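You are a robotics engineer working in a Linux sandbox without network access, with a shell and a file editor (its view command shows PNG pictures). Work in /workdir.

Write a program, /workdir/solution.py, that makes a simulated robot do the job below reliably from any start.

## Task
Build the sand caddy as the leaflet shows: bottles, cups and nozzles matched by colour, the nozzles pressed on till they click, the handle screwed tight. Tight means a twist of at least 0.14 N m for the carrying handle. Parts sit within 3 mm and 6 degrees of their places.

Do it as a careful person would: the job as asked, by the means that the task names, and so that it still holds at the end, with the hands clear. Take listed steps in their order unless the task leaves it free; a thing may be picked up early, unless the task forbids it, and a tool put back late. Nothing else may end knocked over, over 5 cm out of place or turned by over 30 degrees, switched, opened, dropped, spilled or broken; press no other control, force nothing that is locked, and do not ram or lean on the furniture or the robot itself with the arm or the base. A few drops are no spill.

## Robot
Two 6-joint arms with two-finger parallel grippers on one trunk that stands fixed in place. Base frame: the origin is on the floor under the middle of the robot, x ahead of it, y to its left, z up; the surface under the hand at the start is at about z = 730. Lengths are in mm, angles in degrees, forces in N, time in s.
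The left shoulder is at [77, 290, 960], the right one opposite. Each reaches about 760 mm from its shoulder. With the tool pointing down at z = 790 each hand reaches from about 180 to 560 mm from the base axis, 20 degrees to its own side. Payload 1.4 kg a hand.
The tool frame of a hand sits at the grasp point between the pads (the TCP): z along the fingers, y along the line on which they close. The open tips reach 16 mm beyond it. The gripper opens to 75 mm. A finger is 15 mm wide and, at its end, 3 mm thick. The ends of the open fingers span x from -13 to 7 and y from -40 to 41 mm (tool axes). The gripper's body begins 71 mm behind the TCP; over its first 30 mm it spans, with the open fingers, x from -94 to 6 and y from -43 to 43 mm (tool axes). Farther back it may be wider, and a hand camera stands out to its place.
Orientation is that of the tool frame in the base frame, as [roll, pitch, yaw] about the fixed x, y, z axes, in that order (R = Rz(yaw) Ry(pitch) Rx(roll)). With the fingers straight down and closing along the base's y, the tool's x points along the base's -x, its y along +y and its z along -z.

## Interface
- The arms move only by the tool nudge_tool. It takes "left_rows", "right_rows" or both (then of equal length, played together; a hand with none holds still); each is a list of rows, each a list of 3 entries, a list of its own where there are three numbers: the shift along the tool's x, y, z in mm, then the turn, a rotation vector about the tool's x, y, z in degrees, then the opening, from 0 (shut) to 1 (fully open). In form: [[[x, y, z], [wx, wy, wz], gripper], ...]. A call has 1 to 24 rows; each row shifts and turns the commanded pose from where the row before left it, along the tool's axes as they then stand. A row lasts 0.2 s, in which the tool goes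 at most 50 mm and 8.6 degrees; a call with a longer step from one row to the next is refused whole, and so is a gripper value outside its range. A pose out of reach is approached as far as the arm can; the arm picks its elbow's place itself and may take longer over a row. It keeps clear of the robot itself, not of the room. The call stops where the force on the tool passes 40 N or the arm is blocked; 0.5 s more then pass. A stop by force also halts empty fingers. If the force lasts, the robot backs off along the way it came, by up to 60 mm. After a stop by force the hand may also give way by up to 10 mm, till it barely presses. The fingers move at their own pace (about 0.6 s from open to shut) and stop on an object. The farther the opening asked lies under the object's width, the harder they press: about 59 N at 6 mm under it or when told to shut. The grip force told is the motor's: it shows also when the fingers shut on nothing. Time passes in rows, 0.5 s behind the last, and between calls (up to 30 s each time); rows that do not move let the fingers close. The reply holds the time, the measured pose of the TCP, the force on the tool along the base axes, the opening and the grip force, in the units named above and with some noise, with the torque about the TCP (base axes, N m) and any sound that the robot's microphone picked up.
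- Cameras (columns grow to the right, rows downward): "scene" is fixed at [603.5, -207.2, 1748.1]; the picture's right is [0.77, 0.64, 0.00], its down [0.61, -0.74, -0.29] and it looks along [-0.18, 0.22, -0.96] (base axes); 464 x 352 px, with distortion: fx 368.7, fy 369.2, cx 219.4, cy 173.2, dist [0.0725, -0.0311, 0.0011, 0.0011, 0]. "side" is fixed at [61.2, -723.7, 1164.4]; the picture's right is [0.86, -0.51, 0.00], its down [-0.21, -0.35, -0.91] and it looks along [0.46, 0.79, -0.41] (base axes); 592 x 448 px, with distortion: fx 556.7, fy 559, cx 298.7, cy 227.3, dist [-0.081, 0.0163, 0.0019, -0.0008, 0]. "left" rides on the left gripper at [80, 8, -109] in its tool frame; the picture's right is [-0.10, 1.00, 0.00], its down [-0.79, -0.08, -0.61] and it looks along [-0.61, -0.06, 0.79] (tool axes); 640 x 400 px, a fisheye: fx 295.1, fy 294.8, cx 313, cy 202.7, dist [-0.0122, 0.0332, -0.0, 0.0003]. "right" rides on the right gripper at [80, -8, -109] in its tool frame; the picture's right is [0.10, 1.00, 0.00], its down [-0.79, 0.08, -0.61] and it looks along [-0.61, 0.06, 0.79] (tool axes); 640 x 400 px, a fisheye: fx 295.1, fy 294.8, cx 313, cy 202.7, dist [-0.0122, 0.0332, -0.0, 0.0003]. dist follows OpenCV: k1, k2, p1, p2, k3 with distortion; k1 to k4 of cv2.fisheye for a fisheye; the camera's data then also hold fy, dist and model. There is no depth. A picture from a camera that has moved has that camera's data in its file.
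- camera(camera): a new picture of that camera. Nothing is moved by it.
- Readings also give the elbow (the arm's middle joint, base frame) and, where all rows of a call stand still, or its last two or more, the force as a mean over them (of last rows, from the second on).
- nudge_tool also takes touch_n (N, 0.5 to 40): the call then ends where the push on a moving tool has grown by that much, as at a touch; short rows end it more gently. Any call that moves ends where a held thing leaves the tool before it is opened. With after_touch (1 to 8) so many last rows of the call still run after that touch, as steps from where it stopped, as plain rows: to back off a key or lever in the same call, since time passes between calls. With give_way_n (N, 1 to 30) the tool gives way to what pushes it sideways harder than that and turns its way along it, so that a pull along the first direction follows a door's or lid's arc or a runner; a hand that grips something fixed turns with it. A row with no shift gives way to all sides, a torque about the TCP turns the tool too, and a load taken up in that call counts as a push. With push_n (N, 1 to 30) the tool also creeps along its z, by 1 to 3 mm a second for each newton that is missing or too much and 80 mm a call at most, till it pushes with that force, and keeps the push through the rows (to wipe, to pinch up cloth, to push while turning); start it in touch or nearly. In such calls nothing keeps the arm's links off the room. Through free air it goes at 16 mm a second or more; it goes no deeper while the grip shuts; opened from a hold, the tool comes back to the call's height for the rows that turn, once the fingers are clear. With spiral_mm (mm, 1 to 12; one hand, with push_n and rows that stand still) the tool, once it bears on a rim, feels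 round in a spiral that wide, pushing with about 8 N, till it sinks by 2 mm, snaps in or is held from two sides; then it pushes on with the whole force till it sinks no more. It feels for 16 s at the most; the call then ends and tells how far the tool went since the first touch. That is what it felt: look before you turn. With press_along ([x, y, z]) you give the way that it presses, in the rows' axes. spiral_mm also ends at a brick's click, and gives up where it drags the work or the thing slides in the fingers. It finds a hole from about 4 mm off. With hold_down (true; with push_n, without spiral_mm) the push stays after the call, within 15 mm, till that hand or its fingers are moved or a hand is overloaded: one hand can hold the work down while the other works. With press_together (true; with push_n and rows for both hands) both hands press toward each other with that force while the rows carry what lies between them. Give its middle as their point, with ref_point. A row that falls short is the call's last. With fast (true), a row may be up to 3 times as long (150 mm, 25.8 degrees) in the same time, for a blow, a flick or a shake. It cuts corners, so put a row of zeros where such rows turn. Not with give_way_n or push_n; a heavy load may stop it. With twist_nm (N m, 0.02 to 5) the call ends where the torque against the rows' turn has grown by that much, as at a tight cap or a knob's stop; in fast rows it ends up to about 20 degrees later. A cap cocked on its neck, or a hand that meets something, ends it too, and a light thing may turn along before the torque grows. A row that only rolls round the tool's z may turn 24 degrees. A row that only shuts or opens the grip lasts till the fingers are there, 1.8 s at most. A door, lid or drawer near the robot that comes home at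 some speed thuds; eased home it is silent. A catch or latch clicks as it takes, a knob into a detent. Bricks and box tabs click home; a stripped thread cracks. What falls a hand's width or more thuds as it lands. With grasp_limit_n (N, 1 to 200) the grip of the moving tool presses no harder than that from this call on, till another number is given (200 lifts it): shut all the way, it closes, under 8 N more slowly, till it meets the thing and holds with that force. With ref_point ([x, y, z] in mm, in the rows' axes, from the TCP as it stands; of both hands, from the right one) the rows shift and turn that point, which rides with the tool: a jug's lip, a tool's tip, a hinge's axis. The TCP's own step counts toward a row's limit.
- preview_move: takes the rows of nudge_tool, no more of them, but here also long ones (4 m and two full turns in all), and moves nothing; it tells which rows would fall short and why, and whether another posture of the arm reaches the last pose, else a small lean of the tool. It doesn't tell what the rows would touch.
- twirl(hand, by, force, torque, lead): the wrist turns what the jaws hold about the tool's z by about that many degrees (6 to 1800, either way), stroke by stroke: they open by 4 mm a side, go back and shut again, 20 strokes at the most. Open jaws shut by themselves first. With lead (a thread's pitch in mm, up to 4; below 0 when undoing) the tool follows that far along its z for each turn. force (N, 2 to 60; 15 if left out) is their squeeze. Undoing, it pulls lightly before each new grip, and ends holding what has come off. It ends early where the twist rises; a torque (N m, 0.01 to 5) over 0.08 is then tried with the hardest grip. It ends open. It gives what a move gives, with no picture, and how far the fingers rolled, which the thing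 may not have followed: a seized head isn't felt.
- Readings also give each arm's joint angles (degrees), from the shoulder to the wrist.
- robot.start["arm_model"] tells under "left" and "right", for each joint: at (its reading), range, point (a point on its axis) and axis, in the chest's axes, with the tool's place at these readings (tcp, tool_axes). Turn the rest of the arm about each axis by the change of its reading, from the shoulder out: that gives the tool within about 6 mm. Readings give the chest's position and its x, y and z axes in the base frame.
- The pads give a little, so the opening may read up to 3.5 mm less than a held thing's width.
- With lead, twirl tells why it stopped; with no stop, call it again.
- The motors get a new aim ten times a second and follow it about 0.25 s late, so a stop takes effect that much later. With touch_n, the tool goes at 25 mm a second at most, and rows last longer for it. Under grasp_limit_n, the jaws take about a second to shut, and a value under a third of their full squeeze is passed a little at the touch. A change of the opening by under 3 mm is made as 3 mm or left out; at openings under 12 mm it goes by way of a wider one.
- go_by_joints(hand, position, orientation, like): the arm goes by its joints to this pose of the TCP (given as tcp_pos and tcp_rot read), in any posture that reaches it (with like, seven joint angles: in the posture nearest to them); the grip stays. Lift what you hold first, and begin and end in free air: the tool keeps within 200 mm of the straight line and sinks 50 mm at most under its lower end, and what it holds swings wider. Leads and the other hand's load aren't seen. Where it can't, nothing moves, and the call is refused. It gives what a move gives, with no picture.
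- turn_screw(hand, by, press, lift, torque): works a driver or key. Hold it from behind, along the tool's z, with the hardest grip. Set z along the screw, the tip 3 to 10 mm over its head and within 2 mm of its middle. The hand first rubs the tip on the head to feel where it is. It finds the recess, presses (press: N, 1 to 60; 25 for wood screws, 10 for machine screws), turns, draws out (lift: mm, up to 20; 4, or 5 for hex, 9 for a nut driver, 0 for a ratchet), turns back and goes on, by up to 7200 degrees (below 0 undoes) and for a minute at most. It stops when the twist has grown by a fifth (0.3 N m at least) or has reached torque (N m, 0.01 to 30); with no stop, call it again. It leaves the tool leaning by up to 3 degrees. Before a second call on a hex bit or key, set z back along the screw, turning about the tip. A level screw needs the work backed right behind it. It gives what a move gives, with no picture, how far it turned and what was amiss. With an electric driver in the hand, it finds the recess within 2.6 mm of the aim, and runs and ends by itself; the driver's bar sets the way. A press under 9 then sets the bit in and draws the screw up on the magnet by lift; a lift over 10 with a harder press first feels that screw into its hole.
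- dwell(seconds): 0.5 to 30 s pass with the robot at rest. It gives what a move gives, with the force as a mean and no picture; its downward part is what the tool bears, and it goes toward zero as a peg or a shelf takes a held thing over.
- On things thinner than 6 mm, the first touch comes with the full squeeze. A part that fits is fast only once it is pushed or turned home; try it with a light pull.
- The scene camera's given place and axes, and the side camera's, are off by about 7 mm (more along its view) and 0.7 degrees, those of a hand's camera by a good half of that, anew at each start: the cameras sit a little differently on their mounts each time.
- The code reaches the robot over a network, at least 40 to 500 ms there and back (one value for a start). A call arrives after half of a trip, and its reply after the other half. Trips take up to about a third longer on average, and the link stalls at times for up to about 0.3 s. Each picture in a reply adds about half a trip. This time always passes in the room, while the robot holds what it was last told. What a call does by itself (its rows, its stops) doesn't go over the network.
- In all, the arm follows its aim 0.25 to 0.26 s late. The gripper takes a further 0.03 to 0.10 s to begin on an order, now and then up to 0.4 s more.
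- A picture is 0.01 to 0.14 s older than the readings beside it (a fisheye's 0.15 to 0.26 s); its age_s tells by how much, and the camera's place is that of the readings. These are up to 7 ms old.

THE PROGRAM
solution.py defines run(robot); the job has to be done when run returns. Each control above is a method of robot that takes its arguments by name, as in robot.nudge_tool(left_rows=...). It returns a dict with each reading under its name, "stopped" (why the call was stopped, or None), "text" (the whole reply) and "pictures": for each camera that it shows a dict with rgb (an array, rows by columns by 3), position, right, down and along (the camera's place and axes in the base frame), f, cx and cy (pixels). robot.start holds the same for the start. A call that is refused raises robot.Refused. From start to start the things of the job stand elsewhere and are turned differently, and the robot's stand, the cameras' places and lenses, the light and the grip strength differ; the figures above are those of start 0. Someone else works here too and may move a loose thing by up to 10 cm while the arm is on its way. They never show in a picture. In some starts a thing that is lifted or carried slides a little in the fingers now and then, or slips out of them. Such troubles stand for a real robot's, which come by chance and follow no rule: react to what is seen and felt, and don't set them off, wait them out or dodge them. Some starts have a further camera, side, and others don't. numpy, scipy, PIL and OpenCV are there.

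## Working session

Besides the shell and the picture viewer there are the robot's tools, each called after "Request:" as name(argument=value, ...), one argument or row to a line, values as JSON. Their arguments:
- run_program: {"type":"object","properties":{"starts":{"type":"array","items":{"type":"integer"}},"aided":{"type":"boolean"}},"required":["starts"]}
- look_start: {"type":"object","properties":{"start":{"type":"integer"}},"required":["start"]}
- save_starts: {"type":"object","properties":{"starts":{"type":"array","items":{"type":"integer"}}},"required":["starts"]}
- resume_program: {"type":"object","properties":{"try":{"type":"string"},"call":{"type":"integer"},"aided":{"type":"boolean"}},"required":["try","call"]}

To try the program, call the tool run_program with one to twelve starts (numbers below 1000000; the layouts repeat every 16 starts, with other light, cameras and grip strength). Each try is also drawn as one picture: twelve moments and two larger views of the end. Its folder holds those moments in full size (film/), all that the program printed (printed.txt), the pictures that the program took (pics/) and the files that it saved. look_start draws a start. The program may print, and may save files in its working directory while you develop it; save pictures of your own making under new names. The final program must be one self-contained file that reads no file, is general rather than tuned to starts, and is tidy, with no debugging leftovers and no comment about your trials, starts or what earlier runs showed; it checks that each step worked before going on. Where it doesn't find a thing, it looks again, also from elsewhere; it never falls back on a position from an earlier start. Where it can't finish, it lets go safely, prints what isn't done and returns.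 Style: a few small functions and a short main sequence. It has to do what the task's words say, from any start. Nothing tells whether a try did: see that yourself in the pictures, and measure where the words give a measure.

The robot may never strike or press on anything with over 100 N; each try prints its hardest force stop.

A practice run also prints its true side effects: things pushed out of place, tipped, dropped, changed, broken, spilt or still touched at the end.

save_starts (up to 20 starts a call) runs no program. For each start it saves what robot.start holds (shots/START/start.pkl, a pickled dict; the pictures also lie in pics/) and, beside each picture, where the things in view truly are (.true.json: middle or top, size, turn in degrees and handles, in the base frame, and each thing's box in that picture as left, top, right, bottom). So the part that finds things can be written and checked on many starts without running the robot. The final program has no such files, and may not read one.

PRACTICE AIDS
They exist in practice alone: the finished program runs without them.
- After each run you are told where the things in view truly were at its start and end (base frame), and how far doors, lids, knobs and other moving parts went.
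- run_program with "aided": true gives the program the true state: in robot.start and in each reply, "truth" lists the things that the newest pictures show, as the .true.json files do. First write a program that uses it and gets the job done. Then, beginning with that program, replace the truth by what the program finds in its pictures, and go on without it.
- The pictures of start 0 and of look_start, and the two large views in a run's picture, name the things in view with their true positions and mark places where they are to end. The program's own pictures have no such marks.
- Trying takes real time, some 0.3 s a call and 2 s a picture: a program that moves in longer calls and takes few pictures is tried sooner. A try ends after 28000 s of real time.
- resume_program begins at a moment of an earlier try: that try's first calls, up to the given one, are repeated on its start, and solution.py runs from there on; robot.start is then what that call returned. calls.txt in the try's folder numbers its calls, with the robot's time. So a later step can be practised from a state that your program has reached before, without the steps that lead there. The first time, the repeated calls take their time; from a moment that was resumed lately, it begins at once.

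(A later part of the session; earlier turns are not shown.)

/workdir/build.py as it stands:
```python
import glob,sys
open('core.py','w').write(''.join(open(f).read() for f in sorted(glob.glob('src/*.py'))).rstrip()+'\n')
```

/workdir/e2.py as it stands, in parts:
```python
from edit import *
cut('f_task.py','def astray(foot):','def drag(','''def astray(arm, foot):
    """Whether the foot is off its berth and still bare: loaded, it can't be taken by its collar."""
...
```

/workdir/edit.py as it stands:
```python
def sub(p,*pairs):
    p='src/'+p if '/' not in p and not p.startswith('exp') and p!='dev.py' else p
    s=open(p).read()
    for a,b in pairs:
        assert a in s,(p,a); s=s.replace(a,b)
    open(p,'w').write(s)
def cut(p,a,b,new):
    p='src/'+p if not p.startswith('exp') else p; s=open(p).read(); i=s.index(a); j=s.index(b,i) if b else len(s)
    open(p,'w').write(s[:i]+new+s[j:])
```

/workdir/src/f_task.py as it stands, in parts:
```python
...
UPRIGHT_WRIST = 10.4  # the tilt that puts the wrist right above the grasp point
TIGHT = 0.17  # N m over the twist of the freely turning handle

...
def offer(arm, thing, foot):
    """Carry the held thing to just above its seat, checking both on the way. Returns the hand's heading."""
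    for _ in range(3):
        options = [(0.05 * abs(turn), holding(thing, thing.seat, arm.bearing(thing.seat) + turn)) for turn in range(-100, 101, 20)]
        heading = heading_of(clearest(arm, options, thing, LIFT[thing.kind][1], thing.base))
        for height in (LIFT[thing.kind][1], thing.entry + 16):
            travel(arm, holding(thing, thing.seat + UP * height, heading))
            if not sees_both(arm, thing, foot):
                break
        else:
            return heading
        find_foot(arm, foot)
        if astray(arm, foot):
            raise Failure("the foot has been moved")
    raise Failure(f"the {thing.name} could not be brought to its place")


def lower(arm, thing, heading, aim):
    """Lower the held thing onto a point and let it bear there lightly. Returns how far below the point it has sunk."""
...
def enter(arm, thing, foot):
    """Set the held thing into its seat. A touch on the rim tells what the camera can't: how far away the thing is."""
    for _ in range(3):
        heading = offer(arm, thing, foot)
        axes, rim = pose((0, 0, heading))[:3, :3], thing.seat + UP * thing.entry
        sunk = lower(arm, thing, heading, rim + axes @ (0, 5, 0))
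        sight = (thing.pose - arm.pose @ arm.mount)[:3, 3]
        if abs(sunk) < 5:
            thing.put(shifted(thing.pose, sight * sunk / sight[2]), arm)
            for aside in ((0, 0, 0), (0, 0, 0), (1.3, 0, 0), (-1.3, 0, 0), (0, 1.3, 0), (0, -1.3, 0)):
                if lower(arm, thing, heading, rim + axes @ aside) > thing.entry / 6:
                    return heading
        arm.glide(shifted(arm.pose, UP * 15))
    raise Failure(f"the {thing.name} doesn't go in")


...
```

```bash
cd /workdir && awk '/PICK_UP blue bottle/,/LOWER blue bottle call 245/' runs/038_start206/dev.txt | grep -vE "^   fit" | cut -c1-215 | sed 's/  */ /g' | head -75
```

```text
PICK_UP blue bottle call 144 left est (array([240.93, 311.67, 770.54]), 0) true ([227.0, 301.0, 768.0], -118.0, 0, [730.0, 807.0])
 glide call 146 t 212.9 to [240.93 311.67 841.04] miss [-2.52 -0.07 -0.66] dq [-0.06 -0. 0.38 0.02 -0.07 0.13] lead [-0.36 0.72 0.27 -0.52 -0.37 0.32] trim [ 0. -0. -0. -0. 0. -0.]
GRIP blue bottle call 148 left est (array([236.71, 314.28, 770.25]), 0) true ([227.0, 301.0, 768.0], -118.0, 0, [730.0, 807.0])
 glide call 149 t 216.5 to [236.71 314.28 789.75] miss [-2.6 -0.08 0.08] dq [-0.26 -0.06 0.3 0.16 -0.23 0.22] lead [-0.13 0.85 0.35 -0.66 0.12 -0.42] trim [ 0. -0. -0. -0. 0. -0.]
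 glide call 150 t 217.7 to [236.71 314.28 789.75] miss [-3.11 0.57 -0.76] dq [-0.22 0.23 0.29 0.09 -0.06 -0.13] lead [ 0.26 0.62 -0.29 -0.72 0.3 -0.3 ] trim [ 0. -0. -0. -0. 0. -0.]
 glide call 151 t 218.8 to [236.71 314.28 789.75] miss [0.85 0.41 0.07] dq [-0.06 0.23 -0.31 0.18 0.05 -0.12] lead [ 0.4 -0. -0.15 -0.88 0.27 -0.05] trim [ 0.11 -0. -0.14 -0. 0. -0. ]
 grip -> True call 152 est (array([236.69, 314.65, 770.25]), 0) true ([227.0, 301.0, 769.0], -118.0, 0, [730.0, 807.0]) tool 4 12
 glide call 153 t 221.9 to [238.37 314.76 814.43] miss [ 3.1 -0.01 0.9 ] dq [-0. -0.4 -0.16 -0.26 0. -0. ] lead [ 0.37 -0.49 -0.54 0.69 0.27 0.03] trim [ 0.08 -0.08 -0.1 -0.07 0. 0.04]
 pick_up -> True call 153 est (array([240.06, 314.64, 796.13]), 1) true ([231.0, 301.0, 794.0], -118.0, 1, [755.0, 833.0]) tool 4 11
 glide call 156 t 231.6 to [325.58 -76.48 886.68] miss [-1.6 1.71 -5.25] dq [-0.04 0.08 0.92 -0.49 -0.44 0.03] lead [ 0.46 0.71 -0.28 0. 0.96 -0.46] trim [ 0. -0. -0. -0. 0. 0.]
 glide call 159 t 236.7 to [321.81 -78.97 833.95] miss [-1.36 1.11 -4.16] dq [-0.1 0.07 0.51 -0.37 -0.78 -0.12] lead [ 0.52 0.73 0.14 -0.13 1.3 0.58] trim [ 0. -0. -0. -0. 0. 0.]
 glide call 162 t 240.4 to [325.85 -82.29 828.97] miss [-3.47 1.12 -5.25] dq [ 0.24 0.51 0.13 0.19 -0.42 0.15] lead [-0.5 -0.41 -0.38 -0.61 -0.09 -0.49] trim [ 0. -0. -0. -0. 0. 0.]
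 glide call 163 t 241.5 to [325.85 -82.29 827.97] miss [-0.58 -0.23 -4.01] dq [-0.04 0.41 0.01 -0.29 -0.42 -0.02] lead [-0.44 -1. -0.4 -0.28 0.61 -0.46] trim [ 0. -0. -0. -0. 0. 0.]
 glide call 164 t 242.6 to [325.85 -82.29 827.97] miss [ 0.19 0.95 -3.32] dq [-0.13 0.33 0.08 -0.12 -0.24 -0.13] lead [-0.26 -1.32 -0.48 0.11 0.91 -0.31] trim [ 0. -0.2 -0. -0. 0.2 0. ]
 glide call 165 t 243.7 to [325.85 -82.29 827.97] miss [ 0.57 -0.02 -2.02] dq [-0.13 0.23 -0.06 -0.16 -0.23 -0.13] lead [-0.01 -1.49 -0.45 0.34 1.08 -0.04] trim [ 0.06 -0.35 -0.04 -0. 0.2 0.06]
 glide call 166 t 244.8 to [325.85 -82.29 827.97] miss [ 0.72 -0.42 -0.11] dq [-0.13 0.02 -0.1 -0.08 -0.22 -0.13] lead [ 0.21 -1.44 -0.25 0.46 1.22 0.2 ] trim [ 0.13 -0.46 -0.04 0.08 0.31 0.13]
 glide call 167 t 246.1 to [325.85 -82.29 822.97] miss [0.08 0.31 1.29] dq [-0.09 -0.34 0.25 -0.06 -0.22 -0.14] lead [ 0.36 -0.32 -0.02 -0.05 1.31 0.41] trim [ 0.18 -0.45 0.01 0.08 0.4 0.18]
 push [-0. -0. -2.5] call 167 now at [ 2.04 -4.4 17.68] F [ 0.3 0.4 -0.2] T [ 0.03 0.01 -0.01] open 32.4
 push [-0. -0. -5.] call 167 now at [ 2.04 -4.4 17.68] F [ 0.3 0.4 -0.2] T [ 0.03 0.01 -0.01] open 32.4
LOWER blue bottle call 168 aim [ 0. 5. 17.4] at [ 1.42 4.22 15.76] sunk 1.13 lean 0.6 F [ 0.4 -0.5 3.4]
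 glide call 169 t 248.9 to [323.55 -77.81 827.84] miss [-0.39 0.84 -4.61] dq [-0.11 0.37 0.23 -0.35 -0.44 -0.04] lead [ 0.49 -1.34 0.45 -0.02 0.76 0.31] trim [ 0.16 -0.4 0.01 0.07 0.36 0.17]
 glide call 170 t 250.3 to [323.55 -77.81 826.84] miss [-1.37 1.53 -2.72] dq [-0.01 0.26 0.03 0.29 -0.36 0.03] lead [ 0.51 -1.54 0.21 -0.18 1.18 0.29] trim [ 0.16 -0.39 0.01 0.07 0.35 0.16]
 glide call 171 t 251.4 to [323.55 -77.81 826.84] miss [-0.88 1.88 -2.43] dq [ 0.01 0.21 0.17 0.18 -0.06 0.03] lead [ 0.5 -1.68 -0. -0.45 1.18 0.23] trim [ 0.16 -0.51 0.01 0.07 0.52 0.16]
 glide call 172 t 252.5 to [323.55 -77.81 826.84] miss [ 0.06 -0.87 0.77] dq [ 0.01 0.07 -0.35 0.2 -0.06 0.03] lead [ 0.48 -1.67 0.18 -0.67 1.23 0.17] trim [ 0.16 -0.61 -0.07 -0.02 0.52 0.14]
 glide call 173 t 253.8 to [323.55 -77.81 821.84] miss [-0.08 -1.58 2.1 ] dq [ 0.05 -0.41 0.23 -0.43 -0.06 0.02] lead [ 0.42 -0.49 0.22 -0.2 1.25 0.12] trim [ 0.14 -0.58 -0.07 -0.12 0.52 0.12]
 push [-0. -0. -2.5] call 173 now at [ 0.09 -2.23 18.5 ] F [ 1. -1.6 -0.6] T [0.01 0.03 0.02] open 32.4
 push [-0. -0. -5.] call 173 now at [ 0.09 -2.23 18.5 ] F [ 1. -1.6 -0.6] T [0.01 0.03 0.02] open 32.4
LOWER blue bottle call 174 aim [ 0. 0. 17.4] at [ 3.1 0.32 15.25] sunk 1.81 lean 0.8 F [ 0.1 -1.4 2.3]
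 glide call 175 t 256.6 to [323.55 -77.81 827.84] miss [-2.81 0.69 -3.79] dq [ 0.11 0.17 0.32 -0.07 -0.64 0.03] lead [ 0.16 0.15 -0.78 0.42 1.13 0.08] trim [ 0.13 -0.53 -0.06 -0.11 0.48 0.11]
 glide call 176 t 257.8 to [323.55 -77.81 826.84] miss [-0.77 -1.65 0.96] dq [ 0.06 0.09 -0.54 0.35 -0.32 0.03] lead [ 0.03 -0.1 -0.23 -0.05 1.37 0.03] trim [ 0.13 -0.52 -0.06 -0.1 0.46 0.11]
 glide call 177 t 258.9 to [323.55 -77.81 826.84] miss [-0.66 -1.2 -0.24] dq [ 0.06 0.11 -0.25 0.05 -0.22 0.03] lead [-0.06 -0.34 0.47 -0.38 1.34 -0.03] trim [ 0.12 -0.54 -0.06 -0.27 0.45 0.09]
 glide call 178 t 260.0 to [323.55 -77.81 826.84] miss [-1.11 0.1 -1.21] dq [ 0.06 0.01 0.17 -0.09 -0.22 0.03] lead [-0.15 -0.5 0.34 -0.31 1.47 -0.08] trim [ 0.09 -0.59 -0.06 -0.27 0.55 0.07]
 glide call 179 t 261.1 to [323.55 -77.81 826.84] miss [-0.59 0.27 -0.64] dq [ 0.05 0.1 -0.05 0.15 -0.04 0.03] lead [-0.21 -0.61 0.17 -0.39 1.39 -0.12] trim [ 0.06 -0.58 -0.06 -0.26 0.66 0.05]
 glide call 180 t 262.5 to [323.55 -77.81 821.84] miss [ 0.3 -1.39 2.26] dq [ 0.01 -0.37 0.13 -0.32 -0.04 0.02] lead [-0.24 0.07 0.25 -0.34 1.39 -0.16] trim [ 0.04 -0.61 -0.06 -0.25 0.63 0.04]
 push [-0. -0. -2.5] call 180 now at [ 0.47 -1.98 18.65] F [-0.2 -1.3 -0.9] T [0. 0.07 0.01] open 32.4
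 push [-0. -0. -5.] call 180 now at [ 0.47 -1.98 18.65] F [-0.2 -1.3 -0.9] T [0. 0.07 0.01] open 32.4
LOWER blue bottle call 181 aim [ 0. 0. 17.4] at [ 0.62 0.21 15.55] sunk 1.31 lean 0.2 F [-0.6 -1.5 3.6]
 glide call 182 t 265.4 to [322.38 -78.37 827.84] miss [ 0.51 0.94 -1.66] dq [-0.14 0.32 -0.26 0.3 -0.15 -0.1 ] lead [ 0.04 -0.46 -0.02 -0.11 0.22 0.07] trim [ 0.03 -0.56 -0.05 -0.23 0.58 0.03]
 glide call 183 t 266.5 to [322.38 -78.37 826.84] miss [ 0.68 0.45 -0.57] dq [-0.14 0.27 -0.43 0.42 -0.15 -0.1 ] lead [ 0.26 -0.98 0.65 -0.83 0.53 0.23] trim [ 0.03 -0.55 -0.05 -0.23 0.57 0.03]
 glide call 184 t 267.8 to [322.38 -78.37 821.84] miss [ 0.98 -0.62 0.83] dq [-0.13 -0.28 0.25 -0.46 -0.15 -0.11] lead [ 0.44 -0.45 0.51 -0.44 0.76 0.38] trim [ 0.1 -0.65 0.16 -0.41 0.6 0.08]
 push [-0. -0. -2.5] call 184 now at [-0.18 -1.68 17.22] F [ 1. 0.8 -0.3] T [0.03 0.02 0.02] open 32.4
 push [-0. -0. -5.] call 184 now at [-0.18 -1.68 17.22] F [ 1. 0.8 -0.3] T [0.03 0.02 0.02] open 32.4
LOWER blue bottle call 185 aim [ 1.3 0. 17.4] at [ 1.89 0.19 15.44] sunk 1.42 lean 0.3 F [ 0.3 -0.4 3.6]
 glide call 186 t 270.6 to [324.73 -77.26 827.84] miss [-3.1 0.16 -5.74] dq [ 0.29 0.33 0.64 -0.68 -0.25 0.24] lead [-0.17 -0.71 -0.51 0.66 0.46 -0.07] trim [ 0.09 -0.61 0.15 -0.39 0.57 0.07]
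 glide call 187 t 271.7 to [324.73 -77.26 826.84] miss [-2.34 0.28 -3.53] dq [ 0.19 0.18 0.41 -0.34 -0.24 0.24] lead [-0.42 -1.08 -0.92 0.59 0.87 -0.41] trim [ 0.09 -0.59 0.14 -0.38 0.55 0.07]
 glide call 188 t 272.8 to [324.73 -77.26 826.84] miss [-0.46 -0.19 -1.52] dq [ 0.02 0.23 -0.13 0.01 -0.13 0.13] lead [-0.44 -1.38 -0.7 0.45 1.08 -0.56] trim [-0.01 -0.66 -0.06 -0.2 0.65 -0.05]
 glide call 189 t 274.0 to [324.73 -77.26 821.84] miss [ 0.05 -0.95 3.07] dq [-0.01 -0.16 -0.5 0.51 -0.12 0.12] lead [-0.44 -0.86 0.48 -0.85 1.19 -0.67] trim [-0.01 -0.74 -0.06 -0.19 0.63 -0.05]
 push [-0. -0. -2.5] call 189 now at [ 1.17 -0.62 19.47] F [-1.4 2.4 -1. ] T [-0.02 0.05 0.01] open 32.4
 push [-0. -0. -5.] call 189 now at [ 1.17 -0.62 19.47] F [-1.4 2.4 -1. ] T [-0.02 0.05 0.01] open 32.4
LOWER blue bottle call 190 aim [-1.3 -0. 17.4] at [ 2.51 0.28 15.77] sunk 1.27 lean 1.3 F [-1.2 0.2 2.4]
 glide call 191 t 276.8 to [324.11 -78.99 827.84] miss [ 1.09 1.21 -2.52] dq [-0.21 0.16 0.26 -0.28 -0.13 -0.29] lead [ 0.06 0.34 -0.58 0.44 1.03 -0.3 ] trim [-0.01 -0.68 -0.05 -0.18 0.58 -0.04]
 glide call 192 t 277.9 to [324.11 -78.99 826.84] miss [1.14 0.59 0.36] dq [-0.2 0.12 -0.36 0.43 -0.13 -0.3 ] lead [ 0.35 0.04 -0.24 -0.01 1.16 0.25] trim [-0.01 -0.67 -0.05 -0.17 0.57 -0.04]
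 glide call 193 t 279.0 to [324.11 -78.99 826.84] miss [ 0.91 -0.08 0.25] dq [-0.08 0.07 -0.16 0.06 0.08 -0.18] lead [ 0.46 -0.26 0.25 -0.37 1.07 0.53] trim [ 0.09 -0.71 -0.05 -0.17 0.62 0.1 ]
 glide call 194 t 280.3 to [324.11 -78.99 821.84] miss [ 0.69 -0.51 1.98] dq [-0.04 -0.43 0.35 -0.39 0.08 -0.14] lead [ 0.5 0.34 0.09 -0.18 0.87 0.69] trim [ 0.08 -0.68 -0.05 -0.16 0.59 0.19]
 push [-0. -0. -2.5] call 194 now at [ 1.48 -2.08 18.39] F [ 0.9 -2.2 -0.9] T [ 0.01 0.04 -0.01] open 32.4
 push [-0. -0. -5.] call 194 now at [ 1.48 -2.08 18.39] F [ 0.9 -2.2 -0.9] T [ 0.01 0.04 -0.01] open 32.4
LOWER blue bottle call 195 aim [ 0. 1.3 17.4] at [ 0.63 1.4 15.82] sunk 0.80 lean 0.3 F [ 0. -0.7 5.2]
 glide call 196 t 283.1 to [323. -76.64 827.84] miss [-0.8 0.95 -5.05] dq [ 0.07 0.52 0.26 -0.37 0.05 0.17] lead [ 0.24 -1.5 0.52 0.52 -0.23 -0.17] trim [ 0.08 -0.64 -0.05 -0.15 0.56 0.17]
 glide call 197 t 284.2 to [323. -76.64 826.84] miss [-0.46 -0.14 0.81] dq [ 0.07 -0.18 0.16 -0.08 0.05 0.04] lead [ 0.11 -1.28 0.09 0.56 -0.24 -0.24] trim [ 0.08 -0.63 -0.05 -0.15 0.54 0.17]
 glide call 198 t 285.6 to [323. -76.64 821.84] miss [-0.69 -0.1 2.58] dq [ 0.06 -0.46 0.22 0.06 -0.05 0.03] lead [-0. 0.04 -0. -0.28 -0.19 -0.29] trim [ 0.04 -0.6 -0.12 -0.14 0.5 0.16]
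 push [-0. -0. -2.5] call 198 now at [-1.23 0.85 18.98] F [-1.5 3.6 -0.9] T [-0.01 -0.03 0.01] open 32.4
 push [-0. -0. -5.] call 198 now at [-1.23 0.85 18.98] F [-1.5 3.6 -0.9] T [-0.01 -0.03 0.01] open 32.4
LOWER blue bottle call 199 aim [-0. -1.3 17.4] at [ 4.46 -2.79 15.47] sunk 1.54 lean 1.2 F [-1.4 0.7 2.6]
 glide call 200 t 288.4 to [319.54 -76.86 835.95] miss [-0.46 0.89 -5.17] dq [ 0.02 1.05 -0.69 0.58 -0. 0.03] lead [-0.03 -2.03 0.16 -0.23 -0.31 -0.15] trim [ 0.03 -0.53 -0.11 -0.13 0.44 0.15]
 glide call 202 t 290.7 to [323.55 -77.81 890.44] miss [-1.49 -1.44 -1.64] dq [ 0.05 0.16 -0.17 -0.1 -0.62 0.13] lead [-0.18 -1.24 0.24 -0.37 1.15 -0.39] trim [ 0.02 -0.28 -0.06 -0.07 0.23 0.08]
 glide call 205 t 295.1 to [324. -77.64 842.9 ] miss [-1.82 -0.04 -2.05] dq [ 0.12 0.31 -0.22 0.3 -0.31 0.21] lead [-0.29 0.28 0.84 -0.84 1.12 -0.52] trim [ 0.01 -0.17 -0.03 -0.04 0.14 0.04]
 glide call 208 t 299.2 to [326.42 -82.2 828.97] miss [-2.81 3.33 -5.54] dq [ 0.08 0.45 0.35 0.38 -0.37 0.05] lead [-0.4 0.17 0.38 -0.92 1.15 -0.54] trim [ 0.01 -0.15 -0.03 -0.03 0.12 0.04]
 glide call 209 t 300.3 to [326.42 -82.2 827.97] miss [-1.96 1.18 -4.48] dq [ 0.08 0.39 0.19 0. -0.35 0.05] lead [-0.49 -0.67 -0.14 -0.65 1.13 -0.58] trim [ 0.01 -0.14 -0.03 -0.03 0.12 0.04]
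 glide call 210 t 301.4 to [326.42 -82.2 827.97] miss [-0.2 0.45 -2.78] dq [-0.03 0.3 0.05 -0.14 -0.12 0.05] lead [-0.45 -1.16 -0.33 -0.51 1.08 -0.62] trim [-0.03 -0.33 -0.12 -0.03 0.29 0.01]
 glide call 211 t 302.5 to [326.42 -82.2 827.97] miss [ 0.16 -0.23 -1.88] dq [-0.04 0.21 0. -0.23 -0.11 0.01] lead [-0.38 -1.41 -0.36 -0.1 1.11 -0.63] trim [-0.03 -0.47 -0.12 -0.03 0.28 -0.01]
 glide call 212 t 303.7 to [326.42 -82.2 822.97] miss [ 0.81 -1.78 2.67] dq [-0.05 -0.2 -0.31 0.07 -0.11 -0.35] lead [-0.28 -0.77 0.34 -0.35 1.16 -0.28] trim [-0.01 -0.56 -0.12 0.08 0.33 -0.01]
 push [-0. -0. -2.5] call 212 now at [ 2.95 -6.67 19.07] F [ 0. -1.6 -2.1] T [0.02 0.03 0.03] open 32.4
 push [-0. -0. -5.] call 212 now at [ 2.95 -6.67 19.07] F [ 0. -1.6 -2.1] T [0.02 0.03 0.03] open 32.4
LOWER blue bottle call 213 aim [-0. 5. 17.4] at [ 1.14 5.16 16.12] sunk 0.73 lean 0.5 F [ 0.2 -1.2 3.7]
 glide call 214 t 306.7 to [324.19 -77.72 828.24] miss [-0.41 0.83 -3.66] dq [-0.11 0.42 -0.08 0.11 -0.45 -0.31] lead [-0.04 -1.49 0.64 -0.27 0.6 0.38] trim [-0.01 -0.51 -0.11 0.07 0.3 -0.01]
```

```bash
cd /workdir && cat > lowers.py <<'EOF'
import sys,glob,re,collections,numpy as np
C=collections.defaultdict(list)
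for pat in sys.argv[1:]:
  for d in sorted(glob.glob(f'runs/{pat}_*/dev.txt')):
    n=collections.Counter(); last={}
    for l in open(d):
        m=re.match(r'LOWER (.*) call (\d+) aim \[(.*?)\] at \[(.*?)\]',l)
        if m: n[m[1]]+=1; last[m[1]]=(np.array(m[3].split(),float)[:2],np.array(m[4].split(),float)[:2])
    for k,v in n.items():
        C[k.split()[-1]].append(v)
        if v>4: print(d[5:-8],k,v,*last[k])
for k,v in C.items(): print(k,sorted(collections.Counter(v).items()))
EOF
python3 lowers.py 038 032 031 030
```

```text
038_start200 green nozzle 7 [ 0.  -1.3] [ 0.21 -1.21]
038_start202 red nozzle 5 [-1.3  0. ] [-1.36 -0.82]
038_start203 handle 5 [-1.3  0. ] [-0.97  0.56]
038_start206 blue bottle 19 [-1.3 -0. ] [ 0.34 -2.87]
038_start206 blue nozzle 5 [-1.3  0. ] [-1.28 -0.82]
038_start207 yellow nozzle 7 [-0.  -1.3] [-1.94 -0.93]
038_start207 handle 5 [-1.3  0. ] [-0.77  0.05]
038_start209 yellow nozzle 5 [-1.3  0. ] [-1.46  0.08]
038_start210 purple nozzle 11 [ 1.3 -0. ] [-1.55 -0.63]
038_start211 handle 6 [0.  1.3] [-0.46  1.09]
032_start10 red nozzle 5 [-1.3  0. ] [-0.15 -0.51]
032_start14 green bottle 5 [-1.3  0. ] [-4.63  0.95]
032_start14 red bottle 14 [0. 0.] [-1.09 -0.45]
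032_start4 blue bottle 9 [0. 0.] [-0.9   0.07]
030_start2 blue bottle 9 [0. 0.] [-1.05  0.64]
bottle [(2, 78), (3, 14), (4, 2), (5, 1), (9, 2), (14, 1), (19, 1)]
nozzle [(2, 68), (3, 18), (4, 2), (5, 4), (7, 2), (11, 1)]
handle [(2, 12), (3, 3), (4, 1), (5, 2), (6, 1)]
```

```bash
cd /workdir && cat > t47.py <<'EOF'
import sys,glob,re,collections,numpy as np
np.set_printoptions(precision=2,suppress=True)
S=collections.defaultdict(list); F=collections.defaultdict(list); R=collections.defaultdict(list)
for pat in ('038','032','031','030'):
  for d in sorted(glob.glob(f'runs/{pat}_*/dev.txt')):
    last={}; 
    for l in open(d):
        m=re.match(r'LOWER (.*) call (\d+) aim \[(.*?)\] at \[(.*?)\] sunk (\S+)',l)
        if m:
            last.setdefault(m[1],[]).append((np.array(m[3].split(),float),np.array(m[4].split(),float),float(m[5])))
    for k,v in last.items():
        kind=k.split()[-1]; S[kind].append(v[-1][1][:2]); R[kind].append(np.r_[v[0][1][:2]-v[0][0][:2],v[0][2]])
        for a,b,s in v[:-1]:
            if a[1]<4: F[kind].append(np.r_[a[:2],b[:2],s])
for k in S:
    print(k,'success at',np.median(S[k],0),np.std(S[k],0),'rim touch drift/sunk',np.mean(R[k],0),np.std(R[k],0),'fails aim/at/sunk',np.mean(F[k],0),np.std(F[k],0),len(F[k]))
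EOF
python3 t47.py
```

```text
bottle success at [-0.87 -0.28] [0.8 0.7] rim touch drift/sunk [ 1.06  0.22 -1.58] [1.56 1.06 1.04] fails aim/at/sunk [ 0.05  0.    0.73 -0.18  1.17] [0.64 0.54 1.96 1.15 0.85] 57
nozzle success at [-0.53 -0.23] [0.74 0.48] rim touch drift/sunk [-0.48  0.43  0.67] [1.05 0.57 0.48] fails aim/at/sunk [0.1  0.05 0.76 0.02 0.11] [0.56 0.36 1.6  0.84 0.52] 52
handle success at [-0.76  0.14] [0.36 0.59] rim touch drift/sunk [-1.26  0.1   1.71] [1.32 0.98 0.28] fails aim/at/sunk [ 0.17  0.   -0.87 -0.06  0.03] [0.65 0.   1.72 0.53 0.28] 15
```

```bash
cd /workdir && python3 - <<'EOF'
from edit import *
sub('f_task.py',
('''    for _ in range(3):
        heading = offer(arm, thing, foot)
''','''    for spread in (1.3, 2.3, 1.8):
        heading = offer(arm, thing, foot)
'''),
('''            for aside in ((0, 0, 0), (0, 0, 0), (1.3, 0, 0), (-1.3, 0, 0), (0, 1.3, 0), (0, -1.3, 0)):
                if lower(arm, thing, heading, rim + axes @ aside) > thing.entry / 6:
''','''            for x, y in spread * np.array([(0, 0), (0, 0), (-1, 0), (0, -1), (0, 1), (1, 0)]):
                if lower(arm, thing, heading, rim + axes @ (x - CREEP, y, 0)) > thing.entry / 6:
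'''),
('TIGHT = 0.17','CREEP = 0.5  # how far the hand creeps ahead as it bears down\nTIGHT = 0.17'))
EOF
python3 build.py
```

```text
(no output)
```

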